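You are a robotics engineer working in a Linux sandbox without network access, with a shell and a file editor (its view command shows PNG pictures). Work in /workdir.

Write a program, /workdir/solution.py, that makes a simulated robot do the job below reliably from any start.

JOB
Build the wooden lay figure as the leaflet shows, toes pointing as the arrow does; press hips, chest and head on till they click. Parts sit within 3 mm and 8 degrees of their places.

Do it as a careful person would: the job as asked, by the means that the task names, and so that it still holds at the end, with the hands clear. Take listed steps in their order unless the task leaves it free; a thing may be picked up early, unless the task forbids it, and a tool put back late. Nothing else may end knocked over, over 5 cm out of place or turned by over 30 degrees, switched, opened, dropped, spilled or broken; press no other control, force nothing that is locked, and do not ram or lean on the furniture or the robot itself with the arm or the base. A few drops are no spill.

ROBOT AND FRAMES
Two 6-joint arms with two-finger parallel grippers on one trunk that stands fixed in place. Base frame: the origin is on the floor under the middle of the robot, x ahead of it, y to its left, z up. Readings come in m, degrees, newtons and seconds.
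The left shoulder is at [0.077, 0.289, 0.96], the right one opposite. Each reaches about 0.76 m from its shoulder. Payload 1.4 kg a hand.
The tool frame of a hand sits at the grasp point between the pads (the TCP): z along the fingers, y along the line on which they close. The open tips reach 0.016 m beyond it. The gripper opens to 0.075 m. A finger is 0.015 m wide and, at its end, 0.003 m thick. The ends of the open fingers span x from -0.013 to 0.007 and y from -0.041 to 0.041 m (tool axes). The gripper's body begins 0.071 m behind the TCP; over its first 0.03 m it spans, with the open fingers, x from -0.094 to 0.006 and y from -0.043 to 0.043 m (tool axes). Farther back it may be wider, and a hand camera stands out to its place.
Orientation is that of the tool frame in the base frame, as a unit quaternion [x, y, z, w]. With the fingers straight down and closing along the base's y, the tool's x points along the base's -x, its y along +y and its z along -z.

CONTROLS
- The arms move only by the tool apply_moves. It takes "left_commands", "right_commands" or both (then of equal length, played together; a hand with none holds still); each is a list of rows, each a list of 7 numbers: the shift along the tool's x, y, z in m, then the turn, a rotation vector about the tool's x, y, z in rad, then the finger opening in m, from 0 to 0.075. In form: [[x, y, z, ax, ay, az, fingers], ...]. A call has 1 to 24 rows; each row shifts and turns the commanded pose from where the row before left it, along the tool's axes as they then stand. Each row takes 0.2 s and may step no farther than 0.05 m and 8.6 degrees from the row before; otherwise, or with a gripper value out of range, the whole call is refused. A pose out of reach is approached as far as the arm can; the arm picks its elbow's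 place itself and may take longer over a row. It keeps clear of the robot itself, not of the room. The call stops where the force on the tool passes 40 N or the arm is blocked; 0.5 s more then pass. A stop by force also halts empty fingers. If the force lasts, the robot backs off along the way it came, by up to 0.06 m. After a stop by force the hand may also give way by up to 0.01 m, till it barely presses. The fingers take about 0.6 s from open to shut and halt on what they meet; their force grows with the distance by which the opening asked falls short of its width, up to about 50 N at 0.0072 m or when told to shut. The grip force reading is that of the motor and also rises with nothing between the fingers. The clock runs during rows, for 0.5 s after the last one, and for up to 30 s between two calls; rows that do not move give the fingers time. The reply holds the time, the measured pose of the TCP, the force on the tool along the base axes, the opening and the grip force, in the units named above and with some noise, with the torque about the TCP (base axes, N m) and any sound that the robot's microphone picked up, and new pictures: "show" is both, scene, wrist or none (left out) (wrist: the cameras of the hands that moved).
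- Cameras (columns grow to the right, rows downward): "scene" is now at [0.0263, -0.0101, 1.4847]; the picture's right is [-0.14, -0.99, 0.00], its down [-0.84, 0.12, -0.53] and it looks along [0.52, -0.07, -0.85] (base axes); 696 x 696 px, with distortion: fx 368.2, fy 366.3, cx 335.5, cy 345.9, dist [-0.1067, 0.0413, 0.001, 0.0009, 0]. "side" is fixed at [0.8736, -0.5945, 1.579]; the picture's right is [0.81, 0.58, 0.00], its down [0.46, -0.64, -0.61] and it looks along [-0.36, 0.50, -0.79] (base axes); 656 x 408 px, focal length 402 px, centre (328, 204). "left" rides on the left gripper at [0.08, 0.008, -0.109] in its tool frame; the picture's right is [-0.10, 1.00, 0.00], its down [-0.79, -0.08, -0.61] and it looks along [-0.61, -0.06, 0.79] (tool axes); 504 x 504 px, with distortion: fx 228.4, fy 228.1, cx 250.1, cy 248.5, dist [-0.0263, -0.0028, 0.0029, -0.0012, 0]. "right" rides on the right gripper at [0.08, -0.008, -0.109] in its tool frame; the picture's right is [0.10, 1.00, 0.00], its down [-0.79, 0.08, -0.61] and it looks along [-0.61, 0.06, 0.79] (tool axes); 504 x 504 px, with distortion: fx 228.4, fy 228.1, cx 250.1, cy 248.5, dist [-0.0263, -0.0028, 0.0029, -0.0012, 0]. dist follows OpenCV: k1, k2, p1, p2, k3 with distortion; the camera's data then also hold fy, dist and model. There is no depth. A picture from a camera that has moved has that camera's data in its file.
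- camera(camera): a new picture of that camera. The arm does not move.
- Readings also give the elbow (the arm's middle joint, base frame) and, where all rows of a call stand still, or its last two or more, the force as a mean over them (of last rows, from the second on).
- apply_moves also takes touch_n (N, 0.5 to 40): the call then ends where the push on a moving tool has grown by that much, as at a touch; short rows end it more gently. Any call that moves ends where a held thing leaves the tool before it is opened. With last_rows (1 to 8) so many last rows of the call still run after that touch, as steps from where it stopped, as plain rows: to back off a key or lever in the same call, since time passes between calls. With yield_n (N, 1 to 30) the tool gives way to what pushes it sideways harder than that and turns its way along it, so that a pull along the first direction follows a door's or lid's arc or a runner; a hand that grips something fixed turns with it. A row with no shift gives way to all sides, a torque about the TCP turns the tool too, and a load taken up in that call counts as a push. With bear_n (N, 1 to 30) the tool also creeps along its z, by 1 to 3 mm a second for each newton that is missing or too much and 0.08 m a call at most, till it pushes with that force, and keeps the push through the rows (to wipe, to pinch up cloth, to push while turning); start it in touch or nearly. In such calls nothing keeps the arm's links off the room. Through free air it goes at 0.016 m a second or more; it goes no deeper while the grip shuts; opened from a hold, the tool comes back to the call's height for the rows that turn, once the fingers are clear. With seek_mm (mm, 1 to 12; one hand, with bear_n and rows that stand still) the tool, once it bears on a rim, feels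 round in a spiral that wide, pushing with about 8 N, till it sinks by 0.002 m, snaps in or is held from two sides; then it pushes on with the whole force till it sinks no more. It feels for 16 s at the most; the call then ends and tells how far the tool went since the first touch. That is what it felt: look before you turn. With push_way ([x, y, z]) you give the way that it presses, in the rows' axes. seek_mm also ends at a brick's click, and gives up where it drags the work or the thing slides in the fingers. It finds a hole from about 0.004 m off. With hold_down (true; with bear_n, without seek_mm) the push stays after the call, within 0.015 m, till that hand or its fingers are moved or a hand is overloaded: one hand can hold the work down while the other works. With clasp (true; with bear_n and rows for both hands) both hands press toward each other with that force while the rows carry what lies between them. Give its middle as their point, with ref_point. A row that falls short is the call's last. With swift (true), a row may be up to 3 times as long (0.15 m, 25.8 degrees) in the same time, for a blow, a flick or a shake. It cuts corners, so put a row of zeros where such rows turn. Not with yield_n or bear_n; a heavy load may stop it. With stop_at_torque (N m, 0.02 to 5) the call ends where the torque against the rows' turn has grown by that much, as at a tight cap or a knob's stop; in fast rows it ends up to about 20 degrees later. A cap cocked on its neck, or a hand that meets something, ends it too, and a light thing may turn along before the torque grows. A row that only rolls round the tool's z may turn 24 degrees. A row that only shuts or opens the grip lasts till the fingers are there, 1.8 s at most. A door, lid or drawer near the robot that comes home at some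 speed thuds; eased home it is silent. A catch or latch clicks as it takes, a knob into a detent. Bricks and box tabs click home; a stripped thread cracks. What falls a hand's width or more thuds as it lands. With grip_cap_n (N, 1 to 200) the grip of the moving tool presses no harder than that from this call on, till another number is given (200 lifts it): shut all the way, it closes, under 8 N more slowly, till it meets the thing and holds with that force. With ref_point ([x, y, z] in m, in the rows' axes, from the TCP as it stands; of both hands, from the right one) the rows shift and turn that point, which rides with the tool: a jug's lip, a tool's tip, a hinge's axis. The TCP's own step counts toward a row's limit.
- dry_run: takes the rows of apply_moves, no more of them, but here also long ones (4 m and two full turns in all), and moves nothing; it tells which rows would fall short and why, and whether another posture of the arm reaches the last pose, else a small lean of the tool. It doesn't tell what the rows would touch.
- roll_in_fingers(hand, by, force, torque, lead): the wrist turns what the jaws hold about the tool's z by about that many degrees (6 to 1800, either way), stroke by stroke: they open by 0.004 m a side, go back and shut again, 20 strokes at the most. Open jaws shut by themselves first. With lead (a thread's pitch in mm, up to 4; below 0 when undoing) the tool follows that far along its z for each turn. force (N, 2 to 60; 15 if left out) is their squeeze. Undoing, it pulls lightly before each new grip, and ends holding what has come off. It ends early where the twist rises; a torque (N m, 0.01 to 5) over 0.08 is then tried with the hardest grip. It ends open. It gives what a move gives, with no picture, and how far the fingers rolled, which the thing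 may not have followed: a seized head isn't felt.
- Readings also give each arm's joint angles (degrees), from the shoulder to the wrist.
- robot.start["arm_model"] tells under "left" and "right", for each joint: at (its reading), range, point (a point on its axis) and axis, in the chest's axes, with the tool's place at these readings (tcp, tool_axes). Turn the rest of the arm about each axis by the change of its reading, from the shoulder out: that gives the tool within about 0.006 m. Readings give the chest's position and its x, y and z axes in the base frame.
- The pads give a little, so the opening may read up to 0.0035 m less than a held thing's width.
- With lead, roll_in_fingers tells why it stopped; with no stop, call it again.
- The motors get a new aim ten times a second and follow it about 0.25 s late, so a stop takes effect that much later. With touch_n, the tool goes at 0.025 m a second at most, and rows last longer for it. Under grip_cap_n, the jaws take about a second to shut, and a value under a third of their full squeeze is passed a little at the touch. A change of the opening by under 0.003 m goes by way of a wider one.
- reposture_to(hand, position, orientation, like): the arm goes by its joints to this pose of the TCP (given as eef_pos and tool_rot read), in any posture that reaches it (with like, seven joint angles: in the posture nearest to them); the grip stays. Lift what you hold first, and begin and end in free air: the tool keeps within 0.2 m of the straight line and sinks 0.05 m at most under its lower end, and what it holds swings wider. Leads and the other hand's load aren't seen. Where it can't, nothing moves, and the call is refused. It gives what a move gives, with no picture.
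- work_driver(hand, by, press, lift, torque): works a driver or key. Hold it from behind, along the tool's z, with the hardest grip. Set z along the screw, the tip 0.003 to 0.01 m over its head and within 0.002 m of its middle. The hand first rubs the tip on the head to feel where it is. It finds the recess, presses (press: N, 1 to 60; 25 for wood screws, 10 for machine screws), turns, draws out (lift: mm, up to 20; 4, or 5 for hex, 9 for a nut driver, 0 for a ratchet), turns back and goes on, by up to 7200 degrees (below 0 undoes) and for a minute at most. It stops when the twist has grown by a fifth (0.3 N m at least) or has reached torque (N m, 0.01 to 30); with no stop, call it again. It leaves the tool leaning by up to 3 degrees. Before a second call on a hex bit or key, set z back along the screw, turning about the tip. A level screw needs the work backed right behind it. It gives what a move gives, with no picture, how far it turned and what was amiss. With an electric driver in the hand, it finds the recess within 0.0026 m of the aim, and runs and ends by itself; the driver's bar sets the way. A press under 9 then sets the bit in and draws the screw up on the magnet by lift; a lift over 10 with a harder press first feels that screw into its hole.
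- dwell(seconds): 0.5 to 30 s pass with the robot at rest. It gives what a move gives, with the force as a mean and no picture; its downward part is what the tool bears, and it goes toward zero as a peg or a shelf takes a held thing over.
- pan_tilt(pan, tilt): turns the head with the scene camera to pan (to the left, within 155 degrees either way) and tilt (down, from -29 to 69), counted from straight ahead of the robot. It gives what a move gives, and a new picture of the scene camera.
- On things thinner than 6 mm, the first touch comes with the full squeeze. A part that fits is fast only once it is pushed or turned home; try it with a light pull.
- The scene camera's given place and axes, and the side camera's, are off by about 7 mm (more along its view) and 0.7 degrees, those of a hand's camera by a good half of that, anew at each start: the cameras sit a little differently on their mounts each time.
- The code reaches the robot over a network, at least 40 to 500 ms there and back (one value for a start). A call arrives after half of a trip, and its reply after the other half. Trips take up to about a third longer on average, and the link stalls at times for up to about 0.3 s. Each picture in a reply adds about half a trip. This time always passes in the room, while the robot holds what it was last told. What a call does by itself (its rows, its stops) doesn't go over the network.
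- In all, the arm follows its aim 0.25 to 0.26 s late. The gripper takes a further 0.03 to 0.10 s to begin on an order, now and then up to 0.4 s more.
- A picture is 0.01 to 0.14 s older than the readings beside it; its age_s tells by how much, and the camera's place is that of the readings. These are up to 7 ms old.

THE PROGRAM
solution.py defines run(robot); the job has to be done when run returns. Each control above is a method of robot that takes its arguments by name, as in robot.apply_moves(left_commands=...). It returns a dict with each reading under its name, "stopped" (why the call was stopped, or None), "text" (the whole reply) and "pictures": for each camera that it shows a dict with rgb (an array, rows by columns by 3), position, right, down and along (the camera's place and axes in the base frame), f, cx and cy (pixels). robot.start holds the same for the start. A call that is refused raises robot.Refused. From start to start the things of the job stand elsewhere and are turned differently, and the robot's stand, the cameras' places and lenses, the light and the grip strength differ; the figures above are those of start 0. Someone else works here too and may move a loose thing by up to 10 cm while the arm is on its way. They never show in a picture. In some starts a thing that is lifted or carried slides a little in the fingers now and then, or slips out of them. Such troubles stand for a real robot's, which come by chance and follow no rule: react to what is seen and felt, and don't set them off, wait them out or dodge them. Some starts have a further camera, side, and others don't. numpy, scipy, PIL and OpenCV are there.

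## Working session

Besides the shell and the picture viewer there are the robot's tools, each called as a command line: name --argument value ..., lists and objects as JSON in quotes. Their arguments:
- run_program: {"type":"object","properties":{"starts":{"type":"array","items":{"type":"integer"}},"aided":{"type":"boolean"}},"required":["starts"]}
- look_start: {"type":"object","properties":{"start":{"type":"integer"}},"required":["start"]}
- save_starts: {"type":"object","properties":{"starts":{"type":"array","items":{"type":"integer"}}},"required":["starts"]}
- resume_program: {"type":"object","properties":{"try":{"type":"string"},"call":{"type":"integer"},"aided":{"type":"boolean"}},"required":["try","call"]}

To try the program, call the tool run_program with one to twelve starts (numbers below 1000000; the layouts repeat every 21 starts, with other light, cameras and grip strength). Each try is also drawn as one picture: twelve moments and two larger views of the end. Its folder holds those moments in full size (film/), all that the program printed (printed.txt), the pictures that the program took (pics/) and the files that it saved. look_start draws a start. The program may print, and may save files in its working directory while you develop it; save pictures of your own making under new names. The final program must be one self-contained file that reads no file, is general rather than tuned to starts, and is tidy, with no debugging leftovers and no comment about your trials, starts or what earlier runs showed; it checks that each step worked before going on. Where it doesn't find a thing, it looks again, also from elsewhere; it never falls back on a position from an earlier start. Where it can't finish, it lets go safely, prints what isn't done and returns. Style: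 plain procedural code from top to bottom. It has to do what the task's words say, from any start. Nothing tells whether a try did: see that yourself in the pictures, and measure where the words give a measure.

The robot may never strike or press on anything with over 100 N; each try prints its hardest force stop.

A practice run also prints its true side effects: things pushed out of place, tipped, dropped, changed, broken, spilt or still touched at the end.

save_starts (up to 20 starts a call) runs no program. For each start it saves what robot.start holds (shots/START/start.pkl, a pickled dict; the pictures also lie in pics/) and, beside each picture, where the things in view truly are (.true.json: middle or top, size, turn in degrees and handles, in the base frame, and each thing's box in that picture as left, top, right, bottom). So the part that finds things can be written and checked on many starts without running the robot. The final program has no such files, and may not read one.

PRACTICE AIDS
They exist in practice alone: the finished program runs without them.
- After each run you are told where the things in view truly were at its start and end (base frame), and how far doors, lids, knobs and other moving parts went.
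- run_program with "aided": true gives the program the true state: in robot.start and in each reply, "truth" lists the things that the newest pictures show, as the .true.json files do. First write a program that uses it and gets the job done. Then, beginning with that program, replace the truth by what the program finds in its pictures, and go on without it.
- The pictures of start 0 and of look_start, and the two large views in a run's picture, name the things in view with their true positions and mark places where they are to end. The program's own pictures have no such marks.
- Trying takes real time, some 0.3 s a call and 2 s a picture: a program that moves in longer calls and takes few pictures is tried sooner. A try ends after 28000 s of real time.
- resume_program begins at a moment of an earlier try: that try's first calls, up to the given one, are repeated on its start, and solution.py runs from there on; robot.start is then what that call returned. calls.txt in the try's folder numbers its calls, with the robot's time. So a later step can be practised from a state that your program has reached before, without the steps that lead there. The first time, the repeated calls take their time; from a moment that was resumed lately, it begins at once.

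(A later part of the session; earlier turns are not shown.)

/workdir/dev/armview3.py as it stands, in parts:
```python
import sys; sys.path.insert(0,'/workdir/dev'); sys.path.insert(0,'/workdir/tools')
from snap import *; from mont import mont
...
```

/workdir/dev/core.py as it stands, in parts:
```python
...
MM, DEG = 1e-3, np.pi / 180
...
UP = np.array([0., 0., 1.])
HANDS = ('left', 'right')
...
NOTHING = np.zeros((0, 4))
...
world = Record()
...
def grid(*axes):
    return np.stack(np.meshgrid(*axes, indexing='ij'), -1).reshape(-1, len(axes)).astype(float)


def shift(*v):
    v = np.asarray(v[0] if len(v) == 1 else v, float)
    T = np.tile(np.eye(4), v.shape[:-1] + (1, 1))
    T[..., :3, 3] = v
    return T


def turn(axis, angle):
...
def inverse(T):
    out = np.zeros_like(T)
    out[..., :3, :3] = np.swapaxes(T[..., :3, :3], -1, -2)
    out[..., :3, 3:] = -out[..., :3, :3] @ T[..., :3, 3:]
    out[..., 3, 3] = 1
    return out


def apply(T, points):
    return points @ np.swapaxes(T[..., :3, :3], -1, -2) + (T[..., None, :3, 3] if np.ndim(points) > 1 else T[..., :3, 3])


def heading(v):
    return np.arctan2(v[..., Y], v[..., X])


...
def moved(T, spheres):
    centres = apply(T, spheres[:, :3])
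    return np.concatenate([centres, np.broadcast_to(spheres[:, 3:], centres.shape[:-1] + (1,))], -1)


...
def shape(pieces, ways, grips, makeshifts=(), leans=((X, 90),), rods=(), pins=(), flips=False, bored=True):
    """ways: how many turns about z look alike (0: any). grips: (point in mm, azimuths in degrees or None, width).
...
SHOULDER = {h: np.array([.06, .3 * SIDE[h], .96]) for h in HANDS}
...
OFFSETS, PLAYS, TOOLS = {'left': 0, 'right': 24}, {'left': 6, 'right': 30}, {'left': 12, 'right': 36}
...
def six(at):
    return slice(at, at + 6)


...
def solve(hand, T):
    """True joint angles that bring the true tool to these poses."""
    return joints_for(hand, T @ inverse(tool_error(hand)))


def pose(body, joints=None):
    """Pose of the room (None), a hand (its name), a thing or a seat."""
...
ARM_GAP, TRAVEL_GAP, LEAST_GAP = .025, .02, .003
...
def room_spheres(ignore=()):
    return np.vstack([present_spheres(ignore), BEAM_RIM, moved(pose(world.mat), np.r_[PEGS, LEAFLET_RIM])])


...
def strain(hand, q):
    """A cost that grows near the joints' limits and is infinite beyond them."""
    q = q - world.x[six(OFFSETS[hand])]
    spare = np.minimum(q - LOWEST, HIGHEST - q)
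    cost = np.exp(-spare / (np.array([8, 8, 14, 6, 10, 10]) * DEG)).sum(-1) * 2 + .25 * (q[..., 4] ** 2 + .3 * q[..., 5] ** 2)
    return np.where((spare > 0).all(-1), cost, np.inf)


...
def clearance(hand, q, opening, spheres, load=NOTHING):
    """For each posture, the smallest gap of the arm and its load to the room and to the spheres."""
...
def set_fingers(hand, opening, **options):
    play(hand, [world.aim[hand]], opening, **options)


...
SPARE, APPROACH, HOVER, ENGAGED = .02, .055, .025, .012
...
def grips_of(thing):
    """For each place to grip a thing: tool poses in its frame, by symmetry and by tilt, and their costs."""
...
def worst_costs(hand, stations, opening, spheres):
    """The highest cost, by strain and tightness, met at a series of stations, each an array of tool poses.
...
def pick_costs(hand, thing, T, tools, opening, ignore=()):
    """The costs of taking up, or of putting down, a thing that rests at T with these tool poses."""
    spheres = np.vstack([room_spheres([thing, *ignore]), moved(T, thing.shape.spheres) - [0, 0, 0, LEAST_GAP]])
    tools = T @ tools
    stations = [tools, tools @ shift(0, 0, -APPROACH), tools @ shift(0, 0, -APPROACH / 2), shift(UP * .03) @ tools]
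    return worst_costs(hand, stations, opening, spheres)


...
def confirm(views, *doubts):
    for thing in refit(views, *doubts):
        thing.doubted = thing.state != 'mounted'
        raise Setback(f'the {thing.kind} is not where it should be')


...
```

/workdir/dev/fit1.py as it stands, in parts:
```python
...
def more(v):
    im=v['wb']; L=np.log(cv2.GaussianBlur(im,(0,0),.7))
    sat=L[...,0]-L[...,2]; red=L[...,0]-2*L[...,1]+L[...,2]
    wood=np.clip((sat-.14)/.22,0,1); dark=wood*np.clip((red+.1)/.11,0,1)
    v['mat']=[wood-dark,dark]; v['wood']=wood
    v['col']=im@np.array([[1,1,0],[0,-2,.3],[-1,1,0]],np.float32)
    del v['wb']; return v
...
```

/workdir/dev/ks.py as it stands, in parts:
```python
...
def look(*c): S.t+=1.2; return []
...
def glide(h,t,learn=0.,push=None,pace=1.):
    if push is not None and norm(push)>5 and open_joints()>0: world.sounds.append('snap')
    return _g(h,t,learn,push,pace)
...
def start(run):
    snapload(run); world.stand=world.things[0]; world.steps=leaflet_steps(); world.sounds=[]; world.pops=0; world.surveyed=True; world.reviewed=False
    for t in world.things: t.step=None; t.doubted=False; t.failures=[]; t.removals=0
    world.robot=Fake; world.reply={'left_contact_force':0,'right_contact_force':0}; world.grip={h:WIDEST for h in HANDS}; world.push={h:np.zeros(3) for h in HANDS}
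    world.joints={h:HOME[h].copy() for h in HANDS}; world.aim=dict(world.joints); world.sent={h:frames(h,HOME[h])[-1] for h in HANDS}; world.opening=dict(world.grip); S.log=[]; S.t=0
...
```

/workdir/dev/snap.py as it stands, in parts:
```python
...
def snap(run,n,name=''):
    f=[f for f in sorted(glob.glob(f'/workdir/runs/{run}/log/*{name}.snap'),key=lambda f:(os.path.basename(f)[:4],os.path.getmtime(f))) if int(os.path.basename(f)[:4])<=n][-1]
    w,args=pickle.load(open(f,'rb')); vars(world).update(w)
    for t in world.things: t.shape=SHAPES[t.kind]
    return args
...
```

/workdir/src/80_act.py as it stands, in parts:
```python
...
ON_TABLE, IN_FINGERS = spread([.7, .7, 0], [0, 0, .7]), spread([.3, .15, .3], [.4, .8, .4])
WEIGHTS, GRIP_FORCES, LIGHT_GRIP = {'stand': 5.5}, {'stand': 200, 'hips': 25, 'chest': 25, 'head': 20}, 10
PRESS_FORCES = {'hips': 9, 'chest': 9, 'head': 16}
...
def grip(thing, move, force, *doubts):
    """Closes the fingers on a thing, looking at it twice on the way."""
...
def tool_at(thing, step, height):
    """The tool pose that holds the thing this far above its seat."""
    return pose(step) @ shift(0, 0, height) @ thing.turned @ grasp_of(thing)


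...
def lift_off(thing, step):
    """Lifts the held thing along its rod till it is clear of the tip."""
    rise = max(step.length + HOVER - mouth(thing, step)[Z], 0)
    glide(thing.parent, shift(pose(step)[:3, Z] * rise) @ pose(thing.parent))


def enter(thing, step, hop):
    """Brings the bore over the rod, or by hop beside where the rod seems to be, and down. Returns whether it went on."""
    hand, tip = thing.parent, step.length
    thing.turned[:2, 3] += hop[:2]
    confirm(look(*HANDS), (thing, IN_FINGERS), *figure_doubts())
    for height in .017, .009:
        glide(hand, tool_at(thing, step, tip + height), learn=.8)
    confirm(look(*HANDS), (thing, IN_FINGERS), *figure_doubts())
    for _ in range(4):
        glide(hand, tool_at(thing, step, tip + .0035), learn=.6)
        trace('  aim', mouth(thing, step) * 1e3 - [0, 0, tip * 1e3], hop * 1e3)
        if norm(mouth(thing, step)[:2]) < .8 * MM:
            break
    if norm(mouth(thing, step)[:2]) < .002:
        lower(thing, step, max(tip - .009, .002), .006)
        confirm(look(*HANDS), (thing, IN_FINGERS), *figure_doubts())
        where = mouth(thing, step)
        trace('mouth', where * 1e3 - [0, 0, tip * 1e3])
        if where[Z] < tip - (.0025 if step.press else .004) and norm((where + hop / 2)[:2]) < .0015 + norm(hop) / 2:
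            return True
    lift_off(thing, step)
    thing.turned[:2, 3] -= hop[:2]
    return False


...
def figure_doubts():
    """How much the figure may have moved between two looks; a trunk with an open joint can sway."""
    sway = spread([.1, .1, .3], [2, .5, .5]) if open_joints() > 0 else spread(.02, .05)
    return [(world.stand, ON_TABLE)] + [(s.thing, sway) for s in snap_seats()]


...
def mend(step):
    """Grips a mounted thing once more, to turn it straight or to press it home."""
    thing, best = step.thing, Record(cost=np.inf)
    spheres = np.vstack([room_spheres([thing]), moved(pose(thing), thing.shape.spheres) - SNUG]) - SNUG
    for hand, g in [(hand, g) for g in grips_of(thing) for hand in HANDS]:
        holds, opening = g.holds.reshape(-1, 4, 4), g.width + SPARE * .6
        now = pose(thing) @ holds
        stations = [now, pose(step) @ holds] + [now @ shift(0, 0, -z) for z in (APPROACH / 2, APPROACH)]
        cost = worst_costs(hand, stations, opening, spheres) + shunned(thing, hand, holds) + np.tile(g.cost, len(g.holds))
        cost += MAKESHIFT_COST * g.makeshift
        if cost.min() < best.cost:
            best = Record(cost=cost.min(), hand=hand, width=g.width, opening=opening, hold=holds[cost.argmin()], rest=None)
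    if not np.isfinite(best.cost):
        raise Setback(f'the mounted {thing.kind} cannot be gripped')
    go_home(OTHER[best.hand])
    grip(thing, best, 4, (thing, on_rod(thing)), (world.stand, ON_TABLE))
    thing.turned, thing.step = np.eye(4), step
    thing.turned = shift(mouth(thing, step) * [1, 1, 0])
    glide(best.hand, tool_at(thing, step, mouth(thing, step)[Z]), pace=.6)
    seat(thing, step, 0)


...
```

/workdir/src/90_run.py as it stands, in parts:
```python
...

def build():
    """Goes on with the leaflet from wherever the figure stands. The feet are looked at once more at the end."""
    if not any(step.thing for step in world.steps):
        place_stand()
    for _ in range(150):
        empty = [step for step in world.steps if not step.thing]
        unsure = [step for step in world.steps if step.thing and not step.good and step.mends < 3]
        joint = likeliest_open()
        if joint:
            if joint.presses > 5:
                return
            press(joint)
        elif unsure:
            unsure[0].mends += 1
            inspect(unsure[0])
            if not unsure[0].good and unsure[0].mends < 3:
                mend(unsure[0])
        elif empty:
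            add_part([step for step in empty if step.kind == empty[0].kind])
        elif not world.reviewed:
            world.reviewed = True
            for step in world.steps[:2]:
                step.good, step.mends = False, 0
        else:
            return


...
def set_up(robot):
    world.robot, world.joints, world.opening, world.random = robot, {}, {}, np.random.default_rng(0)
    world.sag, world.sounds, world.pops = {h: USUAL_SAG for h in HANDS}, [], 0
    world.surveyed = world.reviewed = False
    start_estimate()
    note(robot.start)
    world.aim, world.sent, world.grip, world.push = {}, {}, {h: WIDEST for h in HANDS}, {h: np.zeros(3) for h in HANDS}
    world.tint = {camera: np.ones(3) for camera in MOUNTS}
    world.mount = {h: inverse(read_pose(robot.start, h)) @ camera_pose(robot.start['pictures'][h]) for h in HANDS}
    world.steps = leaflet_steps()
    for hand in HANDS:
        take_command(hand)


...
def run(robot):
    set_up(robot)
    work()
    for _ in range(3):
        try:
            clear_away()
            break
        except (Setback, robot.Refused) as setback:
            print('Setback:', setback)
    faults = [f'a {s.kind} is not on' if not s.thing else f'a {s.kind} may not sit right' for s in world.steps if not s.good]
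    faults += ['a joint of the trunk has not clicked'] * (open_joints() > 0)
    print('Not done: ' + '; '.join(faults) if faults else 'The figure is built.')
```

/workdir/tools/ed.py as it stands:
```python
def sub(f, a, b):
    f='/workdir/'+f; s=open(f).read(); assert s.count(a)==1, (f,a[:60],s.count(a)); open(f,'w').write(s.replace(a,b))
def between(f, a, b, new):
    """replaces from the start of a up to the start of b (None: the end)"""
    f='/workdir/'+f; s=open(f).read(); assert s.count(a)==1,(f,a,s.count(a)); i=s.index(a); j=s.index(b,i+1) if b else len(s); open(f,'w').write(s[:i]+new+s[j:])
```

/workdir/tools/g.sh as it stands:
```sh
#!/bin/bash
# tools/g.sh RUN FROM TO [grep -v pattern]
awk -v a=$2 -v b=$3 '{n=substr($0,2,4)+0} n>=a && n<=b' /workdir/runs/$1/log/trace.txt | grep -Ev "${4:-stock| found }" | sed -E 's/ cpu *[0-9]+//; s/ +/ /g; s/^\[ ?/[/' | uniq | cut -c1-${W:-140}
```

View /workdir/view/a.png

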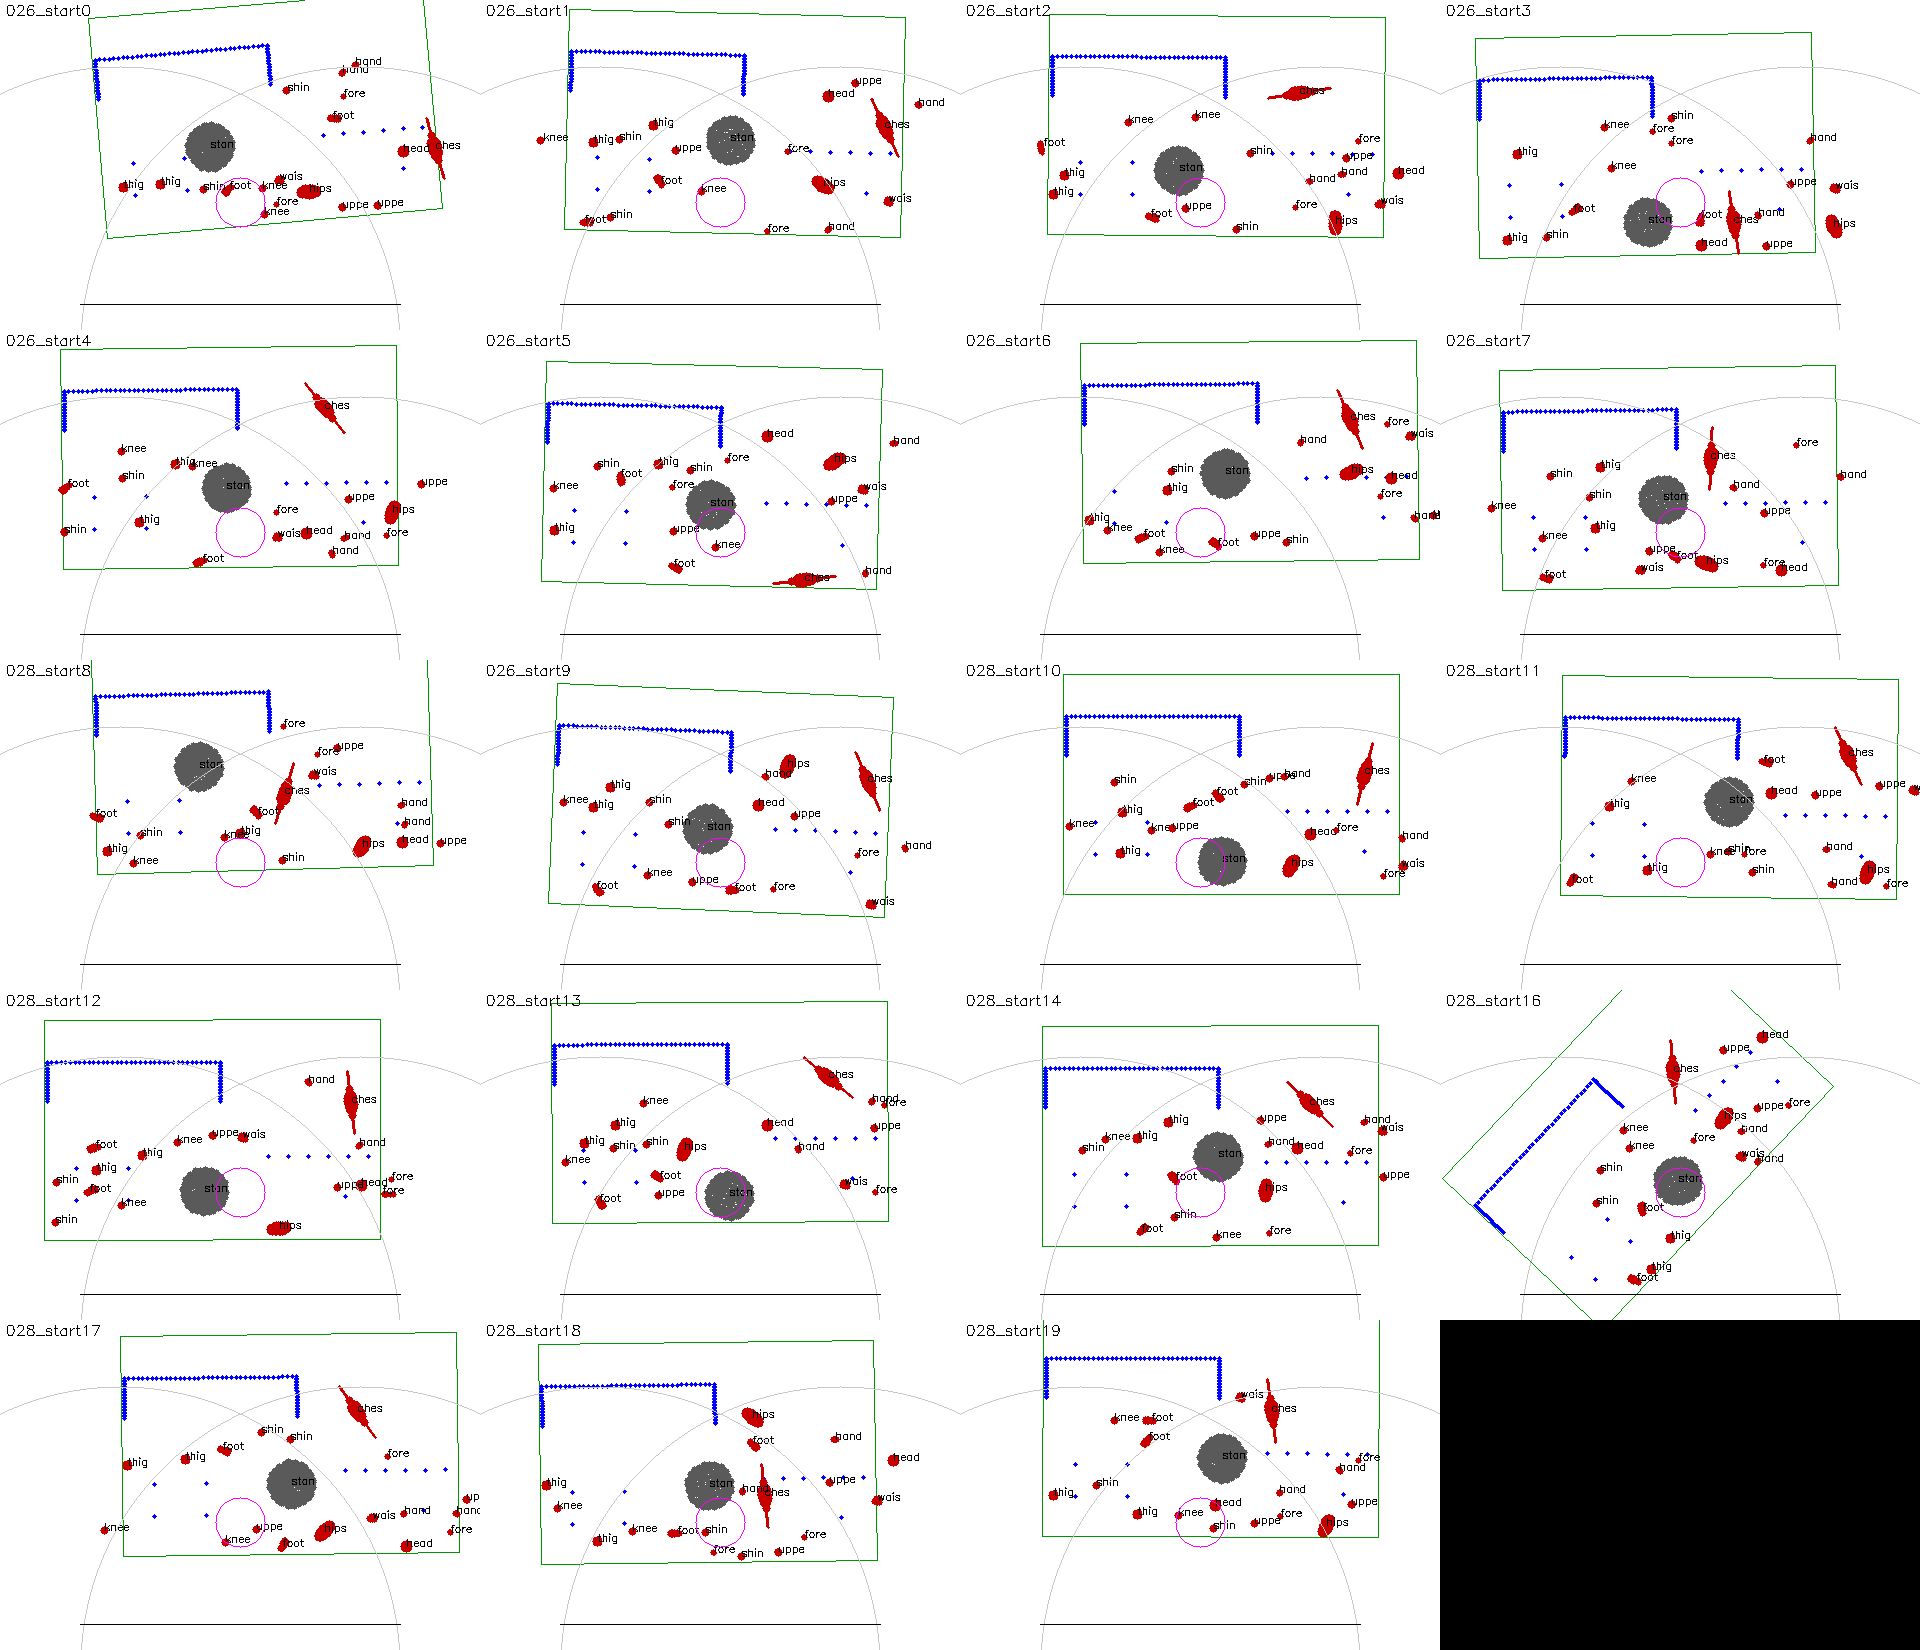

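```bash
cd /workdir; cat > /tmp/e5.py <<'EOF'
import sys; sys.path.insert(0,'/workdir/tools')
from ed import *
sub('src/80_act.py',"""WEIGHTS, GRIP_FORCES, LIGHT_GRIP = {'stand': 5.5}, {'stand': 200, 'hips': 25, 'chest': 25, 'head': 20}, 10""",
"""WEIGHTS, GRIP_FORCES = {'stand': 5.5}, {'stand': 200, 'hips': 25, 'chest': 25, 'head': 20}
LIGHT_GRIP, SOFT_GRIP = 10, 2""")
sub('src/80_act.py',"""    glide(thing.parent, shift(pose(step)[:3, Z] * rise) @ pose(thing.parent))
""","""    glide(thing.parent, shift(pose(step)[:3, Z] * rise) @ pose(thing.parent), pace=.7)
    set_fingers(thing.parent, 0, grip_cap_n=GRIP_FORCES.get(thing.kind, LIGHT_GRIP))
""")
sub('src/80_act.py',"""    confirm(look(*HANDS), (thing, IN_FINGERS), *figure_doubts())
    for _ in range(4):
        glide(hand, tool_at(thing, step, tip + .0035), learn=.6)""","""    if step.parent.kind == 'chest' and not step.press:
        set_fingers(hand, 0, grip_cap_n=SOFT_GRIP)
    confirm(look(*HANDS), (thing, IN_FINGERS), *figure_doubts())
    for _ in range(4):
        glide(hand, tool_at(thing, step, tip + .0035), learn=.6)""")
sub('src/80_act.py','''    """Brings the bore over the rod, or by hop beside where the rod seems to be, and down. Returns whether it went on."""''',
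'''    """Brings the bore over the rod, or by hop beside where the rod seems to be, and down. Returns whether it went on.
    At the arm rods the grip is soft, so that the part gives way before the hips are levered off."""''')
sub('src/80_act.py',"grip(thing, best, 4, (thing","grip(thing, best, SOFT_GRIP, (thing")
between('src/90_run.py','def build():','    if not any(step.thing','''def build():
    """Goes on with the leaflet from wherever the figure stands. At the end, and again if it has been shaken since,
    the parts that can turn the wrong way are looked at once more."""
''')
sub('src/90_run.py',"""        elif not world.reviewed:
            world.reviewed = True
            for step in world.steps[:2]:
                step.good, step.mends = False, 0
""","""        elif world.pops not in world.reviews and len(world.reviews) < 3:
            world.reviews.append(world.pops)
            for step in world.steps:
                if step.kind == 'foot' or step.kind == 'hand' and world.pops:
                    step.good, step.mends = False, 0
""")
sub('src/90_run.py',"world.surveyed = world.reviewed = False","world.surveyed, world.reviews = False, []")
sub('src/90_run.py',"""    faults = [f'a {s.kind} is not on' if not s.thing else f'a {s.kind} may not sit right' for s in world.steps if not s.good]""",
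"""    faults = [f'{s.kind}: may not sit right' if s.thing else f'{s.kind}: not on' for s in world.steps if not s.good]""")
EOF
python /tmp/e5.py; python tools/build.py; sed -i 's/world.reviewed=False/world.reviews=[]/' dev/ks.py; cat dev/why.py; grep -n "knee@\[0.57" runs/026_start1/log/trace.txt | cut -c1-150; cd /tmp/rp; cat > w1.py <<'EOF'
import sys; sys.path.insert(0,'/workdir/dev')
from snap import *
snap('026_start1',70,'place_stand')
t=[t for t in world.things if t.kind=='knee' and pose(t)[1,3]>.4][0]; print(pose(t), apply(inverse(pose(world.mat)),pose(t)[:3,3]))
for g in grips_of(t):
    for h in HANDS:
        c=pick_costs(h,t,pose(t),g.holds,g.opening); print(h,np.isfinite(c).sum(),c.min())
        if np.isfinite(c).any():
            ks=np.argwhere(np.isfinite(c)); print(sorted({int(np.degrees(np.arccos(-g.holds[i,k][2,2]))) for i,k in ks}))
EOF
OMP_NUM_THREADS=1 python w1.py
```

```text
# why.py LAYOUT KIND X Y : what bars the grips of a thing
import sys; sys.path.insert(0,'/workdir/dev')
from ks import *
run=[r for r in RUNS if r.endswith('start'+sys.argv[1])][0]; start(run)
t=min([t for t in world.things if t.kind==sys.argv[2]],key=lambda t:norm(pose(t)[:2,3]-np.array(sys.argv[3:5],float))); T=pose(t)
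print(T[:3,3],'yaw',heading(T[:2,X])/DEG,'on mat',on_mat(T[:3,3]),'mat',pose(world.mat)[:3,3],heading(pose(world.mat)[:2,X])/DEG)
loose=[o for o in world.things]
for g in grips_of(t):
    for h in HANDS:
        tools=(T@g.holds).reshape(-1,4,4); q=solve(h,tools); ok=np.isfinite(strain(h,q))
        if not ok.any(): print(g.index,h,'out of reach'); continue
        gap0=clearance(h,q[ok],g.opening,NOTHING); gap1=clearance(h,q[ok],g.opening,moved(T,t.shape.spheres)-[0,0,0,LEAST_GAP])
        c=pick_costs(h,t,T,g.holds,g.opening,loose); c2=pick_costs(h,t,T,g.holds,g.opening); k=gap0.argmax()
        print(g.index,h,'reach',ok.sum(),f'best table gap {gap0.max()*1e3:.1f} tilt {np.degrees(np.arccos(-tools[ok][k,2,2])):.0f} own {gap1.max()*1e3:.1f} alone {c.min():.1f} crowd {c2.min():.1f}')
47:[  48    124s cpu  29]   stand@[0.571, -0.025, 0.739] lean0 hips@[0.461, -0.258, 0.739] lean0 waist@[0.422, -0.423, 0.739] lean0 chest@[0.607, -0.4
197:[ 264    701s cpu  72]   pick knee@[0.573, 0.441, 0.739] lean98 left cost 3.9 tilt 105
203:[ 276    736s cpu  73]   thread knee@[0.57, 0.44, 0.76] lean100 knee seat [0.405, -0.026, 0.822]
[[-0.97 -0.04 -0.23  0.57]
 [-0.23  0.13  0.96  0.44]
 [-0.01  0.99 -0.13  0.74]
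 [ 0.    0.    0.    1.  ]] [-0.05  0.48 -0.  ]
left 0 inf
right 0 inf
```

```bash
cd /workdir; W=200 tools/g.sh 026_start1 245 280; cd /tmp/rp; cat >> w1.py <<'EOF'
for n in 48,264:
  snap('026_start1',n,'place_stand' if n==48 else 'pick')
  t=[t for t in world.things if t.kind=='knee' and pose(t)[1,3]>.4][0]; T=pose(t); print(n,T[:3,3],t.shape.middle, apply(T,t.shape.points)[:,2].min())
  g=grips_of(t)[0]; h='left'; print(g.holds.shape)
  tools=(T@g.holds).reshape(-1,4,4); q=solve(h,tools); ok=np.isfinite(strain(h,q))
  gap0=clearance(h,q[ok],g.opening,NOTHING); k=np.argsort(-gap0)[:5]; print(ok.sum(),gap0[k]*1e3,np.degrees(np.arccos(-tools[ok][k,2,2])),tools[ok][k,2,1], world.x[six(TOOLS[h])], world.x[six(OFFSETS[h])]/DEG)
EOF
OMP_NUM_THREADS=1 python w1.py
```

```text
[245 647s] fit l+r knee 28/0.96 stand 128/0.81 open 16.3
[248 654s] fit l+r knee 28/0.96 stand 127/0.79 open 16.3
[249 658s] aim [ 0.3 -0.09 3.27]
[250 660s] lower [79.98 0.05 -0.01 80.54] [0.4, 0.2, 1.1]
[251 662s] lower [75.89 0.06 0.49 77.36] [1.1, 0.0, 0.7]
[252 664s] lower [71.8 -0.82 -0.29 72.89] [0.2, 0.0, 0.4]
[253 666s] fit l+r knee 27/1.00 stand 127/0.76 open 16.3
[253 666s] mouth [-0.88 0.39 -7.27]
[253 666s] seat knee@[0.404, -0.062, 0.895] lean1 knee seat [0.404, -0.062, 0.822] 
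[254 670s] lower [49.69 -0.74 -0.79 55.52] [-1.1, -0.4, 1.4]
[255 673s] lower [25.84 -0.42 -0.95 28.82] [-0.4, -0.1, 1.5]
[256 677s] lower [ 2. 0.06 -0.96 5.98] [-0.7, 0.9, 1.8]
[259 682s] fit l+r knee 11/0.82 stand 127/0.73
[259 682s] inspect knee seat [0.404, -0.062, 0.822]
[264 701s] fit l+r knee 22/0.95 stand 116/0.93
[264 701s] seated knee [-0.62 -0. ]
[264 701s] pick knee@[0.573, 0.441, 0.739] lean98 left cost 3.9 tilt 105
[267 715s] fit l knee 25/1.00
[270 722s] fit l knee 31/1.00
[271 725s] miss [ 0.61 1.03 -3.24]
[272 727s] miss [-0.05 0.21 -0.72]
[276 736s] fit l knee 18/0.94 open 15.4
[276 736s] thread knee@[0.57, 0.44, 0.76] lean100 knee seat [0.405, -0.026, 0.822]
[279 745s] fit l+r knee 32/0.81 stand 24/1.00 open 15.4
[[-0.97 -0.04 -0.23  0.57]
 [-0.23  0.13  0.96  0.44]
 [-0.01  0.99 -0.13  0.74]
 [ 0.    0.    0.    1.  ]] [-0.05  0.48 -0.  ]
left 0 inf
right 0 infTraceback (most recent call last):
  File "/tmp/rp/w1.py", line 11, in <module>
    snap('026_start1',n,'place_stand' if n==48 else 'pick')
    ~~~~^^^^^^^^^^^^^^^^^^^^^^^^^^^^^^^^^^^^^^^^^^^^^^^^^^^
  File "/workdir/dev/snap.py", line 5, in snap
    f=[f for f in sorted(glob.glob(f'/workdir/runs/{run}/log/*{name}.snap'),key=lambda f:(os.path.basename(f)[:4],os.path.getmtime(f))) if int(os.path.basename(f)[:4])<=n][-1]
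      ~~~~~~~~~~~~~~~~~~~~~~~~~~~~~~~~~~~~~~~~~~~~~~~~~~~~~~~~~~~~~~~~~~~~~~~~~~~~~~~~~~~~~~~~~~~~~~~~~~~~~~~~~~~~~~~~~~~~~~~~~~~~~~~~~~~~~~~~~~~~~~~~~~~~~~~~~~~~~~~~~~~~~^^^^
IndexError: list index out of range
```

```bash
cd /tmp/rp; sed -i 's/for n in 48,264:/for n in 70,264:/; s/n==48/n==70/' w1.py; cat >> w1.py <<'EOF'
  spheres=np.vstack([room_spheres([t]), moved(T, t.shape.spheres) - [0, 0, 0, LEAST_GAP]])
  for nm,tl in ('at',tools),('back',tools@shift(0,0,-APPROACH)),('half',tools@shift(0,0,-APPROACH/2)),('up',shift(UP*.03)@tools):
    q=solve(h,tl[ok][k]); print(nm,np.round(q/DEG).tolist(),strain(h,q),clearance(h,q,g.opening,spheres)*1e3)
EOF
OMP_NUM_THREADS=1 python w1.py
```

```text
[[-0.97 -0.04 -0.23  0.57]
 [-0.23  0.13  0.96  0.44]
 [-0.01  0.99 -0.13  0.74]
 [ 0.    0.    0.    1.  ]] [-0.05  0.48 -0.  ]
left 0 inf
right 0 inf
70 [0.57 0.44 0.74] [0.   0.   0.01] 0.7293154615229392
(48, 96, 4, 4)
735 [7.03 7.03 7.03 7.03 6.39] [ 7.46  7.46  7.56  7.56 22.45] [-0.01 -0.01  0.01  0.01 -0.01] [ 0. -0. -0. -0.  0.  0.] [-0.97 -0.36  0.53 -1.48  0.4   0.83]
at [[19.0, 81.0, 25.0, 73.0, -8.0, -85.0], [19.0, 81.0, 25.0, 73.0, -8.0, -85.0], [14.0, 81.0, 24.0, 75.0, 8.0, 90.0], [14.0, 81.0, 24.0, 75.0, 8.0, 90.0], [14.0, 79.0, 28.0, 72.0, -23.0, -90.0]] [1.95 1.95 2.09 2.09 1.75] [7.03 7.03 7.03 7.03 6.39]
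back [[18.0, 80.0, 14.0, 85.0, -8.0, -85.0], [18.0, 80.0, 14.0, 85.0, -8.0, -85.0], [15.0, 80.0, 14.0, 86.0, 8.0, 91.0], [15.0, 80.0, 14.0, 86.0, 8.0, 91.0], [11.0, 81.0, 14.0, 86.0, -23.0, -92.0]] [inf inf inf inf inf] [50.   50.   50.   50.   36.48]
half [[18.0, 82.0, 17.0, 80.0, -8.0, -85.0], [18.0, 82.0, 17.0, 80.0, -8.0, -85.0], [14.0, 83.0, 14.0, 83.0, 8.0, 91.0], [14.0, 83.0, 14.0, 83.0, 8.0, 91.0], [12.0, 80.0, 21.0, 79.0, -23.0, -91.0]] [ inf  inf  inf  inf 2.88] [25.8  25.8  25.58 25.58 25.8 ]
up [[19.0, 83.0, 14.0, 82.0, -8.0, -85.0], [19.0, 83.0, 14.0, 82.0, -8.0, -85.0], [14.0, 83.0, 14.0, 83.0, 8.0, 90.0], [14.0, 83.0, 14.0, 83.0, 8.0, 90.0], [14.0, 79.0, 21.0, 79.0, -23.0, -90.0]] [ inf  inf  inf  inf 2.86] [27.32 27.32 27.19 27.19 25.88]
264 [0.57 0.44 0.74] [0.   0.   0.01] 0.7301945492730366
(48, 96, 4, 4)
760 [7.79 7.79 7.77 7.77 7.29] [7.33 7.33 7.72 7.72 7.33] [-0.01 -0.01  0.01  0.01  0.01] [-0.   -0.   -0.    0.    0.01  0.  ] [-0.97  0.03  0.37 -1.45  0.52  1.24]
at [[18.0, 80.0, 27.0, 72.0, -8.0, -81.0], [18.0, 80.0, 27.0, 72.0, -8.0, -81.0], [14.0, 78.0, 31.0, 71.0, 8.0, 95.0], [14.0, 78.0, 31.0, 71.0, 8.0, 95.0], [9.0, 77.0, 36.0, 67.0, -7.0, 90.0]] [1.66 1.66 1.46 1.46 1.06] [7.79 7.79 7.77 7.77 7.29]
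back [[18.0, 80.0, 14.0, 84.0, -8.0, -81.0], [18.0, 80.0, 14.0, 84.0, -8.0, -81.0], [15.0, 80.0, 14.0, 86.0, 8.0, 96.0], [15.0, 80.0, 14.0, 86.0, 8.0, 96.0], [8.0, 74.0, 29.0, 77.0, -7.0, 89.0]] [ inf  inf  inf  inf 1.69] [50.   50.   50.   50.   32.09]
half [[18.0, 79.0, 22.0, 77.0, -8.0, -81.0], [18.0, 79.0, 22.0, 77.0, -8.0, -81.0], [14.0, 77.0, 27.0, 77.0, 8.0, 95.0], [14.0, 77.0, 27.0, 77.0, 8.0, 95.0], [9.0, 75.0, 34.0, 71.0, -7.0, 90.0]] [2.27 2.27 1.97 1.97 1.2 ] [25.8 25.8 25.8 25.8 25.8]
up [[18.0, 81.0, 18.0, 79.0, -8.0, -81.0], [18.0, 81.0, 18.0, 79.0, -8.0, -81.0], [14.0, 77.0, 26.0, 77.0, 8.0, 95.0], [14.0, 77.0, 26.0, 77.0, 8.0, 95.0], [9.0, 75.0, 33.0, 72.0, -7.0, 90.0]] [ inf  inf 2.03 2.03 1.26] [27.38 27.38 27.36 27.36 27.38]
```

```bash
cd /tmp/rp; cat > w2.py <<'EOF'
import sys; sys.path.insert(0,'/workdir/dev')
from snap import *
snap('028_start16',70,'place_stand')
print('shoulder',SHOULDER['right'], world.x[six(OFFSETS['right'])]/DEG, world.x[six(TOOLS['right'])])
def tryit(t,points,width,azs,h):
    T=pose(t); print(t.kind,T[:3,3],heading(T[:2,X])/DEG)
    for p in points:
      for roll in -60,-45,-30,-15,0,15,30,45,60:
        az,tilt,pad=grid(np.array(azs)*DEG,np.r_[np.arange(-60,85,2.5)]*DEG,[7,10,12.5,14]).T
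        holds=shift(np.array(p)*MM)@turn(Z,az)@turn(X,np.full(len(az),roll*DEG))@turn(Y,np.pi-tilt)@shift(-np.c_[0*pad+2,0*pad,pad]*MM)
        spheres=np.vstack([room_spheres([t]), moved(T, t.shape.spheres) - [0, 0, 0, LEAST_GAP]]); tl=T@holds
        c=worst_costs(h,[tl,tl@shift(0,0,-.03)],width*MM+.014,spheres)
        if np.isfinite(c).any():
            k=c.argmin(); print('  ',p,roll,np.isfinite(c).sum(),round(c[k],1),'az',round(az[k]/DEG),'tilt',round(tilt[k]/DEG),'pad',pad[k],'minpad',pad[np.isfinite(c)].min(),np.round(solve(h,tl[k])/DEG))
t=[t for t in world.things if t.kind=='head'][0]; tryit(t,[(0,0,31),(0,0,37),(0,0,41)],27,range(0,360,5),'right')
t=max([t for t in world.things if t.kind=='upper arm'],key=lambda t:pose(t)[0,3]); tryit(t,[(0,0,18),(0,0,36.5)],15,range(0,360,5),'right')
t=min([t for t in world.things if t.kind=='foot'],key=lambda t:pose(t)[0,3]); tryit(t,[(0,2,7),(0,-6,7),(0,-15,5.5)],16,[90,270],'left'); tryit(t,[(0,-9,4.7)],42,[0,180],'left');tryit(t,[(0,2,7),(0,-6,7)],16,[90,270],'right'); tryit(t,[(0,-9,4.7)],42,[0,180],'right')
EOF
OMP_NUM_THREADS=1 python w2.py; grep -h "head\|truly" /workdir/runs/028_start16/*.txt | head -3 | cut -c1-300
```

```text
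shoulder [ 0.06 -0.3   0.96] [ 0.95 -0.64  0.51 -2.43  1.21 -0.27] [-0.    0.    0.01  0.   -0.   -0.  ]
head [ 0.81 -0.21  0.74] -2.285017462360555e-06
   (0, 0, 31) -60 414 2.2 az 95 tilt 10 pad 14.0 minpad 12.5 [  9.  83.  41.  -4.  -7. -88.]
   (0, 0, 31) -45 176 1.5 az 40 tilt 60 pad 14.0 minpad 7.0 [  7.  82.  46. -17. -10. -53.]
   (0, 0, 31) -30 17 2.1 az 30 tilt 60 pad 14.0 minpad 7.0 [  7.  85.  34.  -3.  -6. -37.]
   (0, 0, 31) 30 6 2.8 az 340 tilt 58 pad 14.0 minpad 12.5 [ 7. 86. 31.  2.  8. 39.]
   (0, 0, 31) 45 127 1.6 az 335 tilt 55 pad 14.0 minpad 7.0 [  5.  82.  43. -12.   3.  52.]
   (0, 0, 31) 60 438 2.1 az 280 tilt 10 pad 14.0 minpad 12.5 [ 5. 82. 43. -6.  6. 88.]
   (0, 0, 37) -45 14 3.5 az 55 tilt 45 pad 14.0 minpad 12.5 [  7.  86.  28.   7. -11. -61.]
   (0, 0, 37) -30 38 2.1 az 30 tilt 63 pad 14.0 minpad 7.0 [  7.  82.  39.  -8.  -8. -37.]
   (0, 0, 37) 0 1 3.9 az 5 tilt 63 pad 14.0 minpad 14.0 [ 7. 90. 19.  9.  2.  1.]
   (0, 0, 37) 30 15 2.4 az 340 tilt 60 pad 14.0 minpad 10.0 [ 7. 83. 37. -4. 10. 39.]
   (0, 0, 37) 45 26 3.1 az 320 tilt 45 pad 14.0 minpad 12.5 [ 7. 84. 33.  3. 10. 61.]
   (0, 0, 41) -30 50 2.2 az 30 tilt 63 pad 14.0 minpad 7.0 [  7.  82.  40.  -7.  -8. -37.]
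   (0, 0, 41) -15 2 3.3 az 25 tilt 63 pad 14.0 minpad 12.5 [  5.  87.  24.   6. -11. -22.]
   (0, 0, 41) 0 1 3.0 az 5 tilt 63 pad 14.0 minpad 14.0 [ 7. 89. 19.  9.  2.  1.]
   (0, 0, 41) 15 1 3.6 az 5 tilt 63 pad 14.0 minpad 14.0 [ 4. 89. 22.  6. -8. 13.]
   (0, 0, 41) 30 18 2.3 az 340 tilt 60 pad 14.0 minpad 7.0 [ 7. 82. 37. -3. 10. 39.]
upper arm [ 0.77 -0.11  0.74] -1.765899351690759e-06
   (0, 0, 36.5) -45 22 4.0 az 140 tilt -28 pad 14.0 minpad 14.0 [  19.   83.   35.   11.    5. -111.]
   (0, 0, 36.5) -30 76 1.6 az 40 tilt 60 pad 14.0 minpad 7.0 [ 15.  79.  45.  -8.  -8. -38.]
   (0, 0, 36.5) -15 11 2.1 az 40 tilt 60 pad 14.0 minpad 10.0 [ 12.  86.  27.   8. -17. -27.]
   (0, 0, 36.5) 0 5 1.9 az 15 tilt 60 pad 14.0 minpad 10.0 [15. 84. 30.  7. -0. -0.]
   (0, 0, 36.5) 15 2 2.7 az 345 tilt 60 pad 14.0 minpad 12.5 [19. 87. 24. 10. 22. 30.]
   (0, 0, 36.5) 30 55 1.7 az 340 tilt 58 pad 14.0 minpad 7.0 [17. 80. 42. -2. 17. 44.]
   (0, 0, 36.5) 45 37 3.4 az 315 tilt 32 pad 14.0 minpad 14.0 [14. 84. 28. 15.  9. 69.]
foot [0.2  0.11 0.74] 153.87726511422207
   (0, 2, 7) 0 2 2.3 az 270 tilt -38 pad 14.0 minpad 12.5 [-17.  32. 149.   6.  37. -78.]
   (0, -6, 7) 0 6 2.2 az 270 tilt -32 pad 14.0 minpad 12.5 [-18.  28. 150.   8.  32. -80.]
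   (0, -6, 7) 15 1 2.7 az 270 tilt -5 pad 14.0 minpad 14.0 [ -36.   25.  135.   35.    8. -100.]
   (0, -15, 5.5) 0 3 2.6 az 270 tilt -30 pad 14.0 minpad 14.0 [-17.  27. 150.   9.  30. -79.]
foot [0.2  0.11 0.74] 153.87726511422207
foot [0.2  0.11 0.74] 153.87726511422207
   (0, 2, 7) 15 2 1.9 az 270 tilt -2 pad 14.0 minpad 14.0 [ 64.  59.  67.  57. -15.  -0.]
   (0, -6, 7) 15 4 1.8 az 270 tilt 0 pad 14.0 minpad 14.0 [ 64.  58.  68.  54. -15.   0.]
foot [0.2  0.11 0.74] 153.87726511422207
Not done: a foot is not on; a foot may not sit right; a shin is not on; a shin is not on; a knee is not on; a knee is not on; a thigh is not on; a thigh is not on; a hips is not on; a waist is not on; a chest is not on; a head is not on; a upper arm is not on; a upper arm is not on; a forearm is not
```

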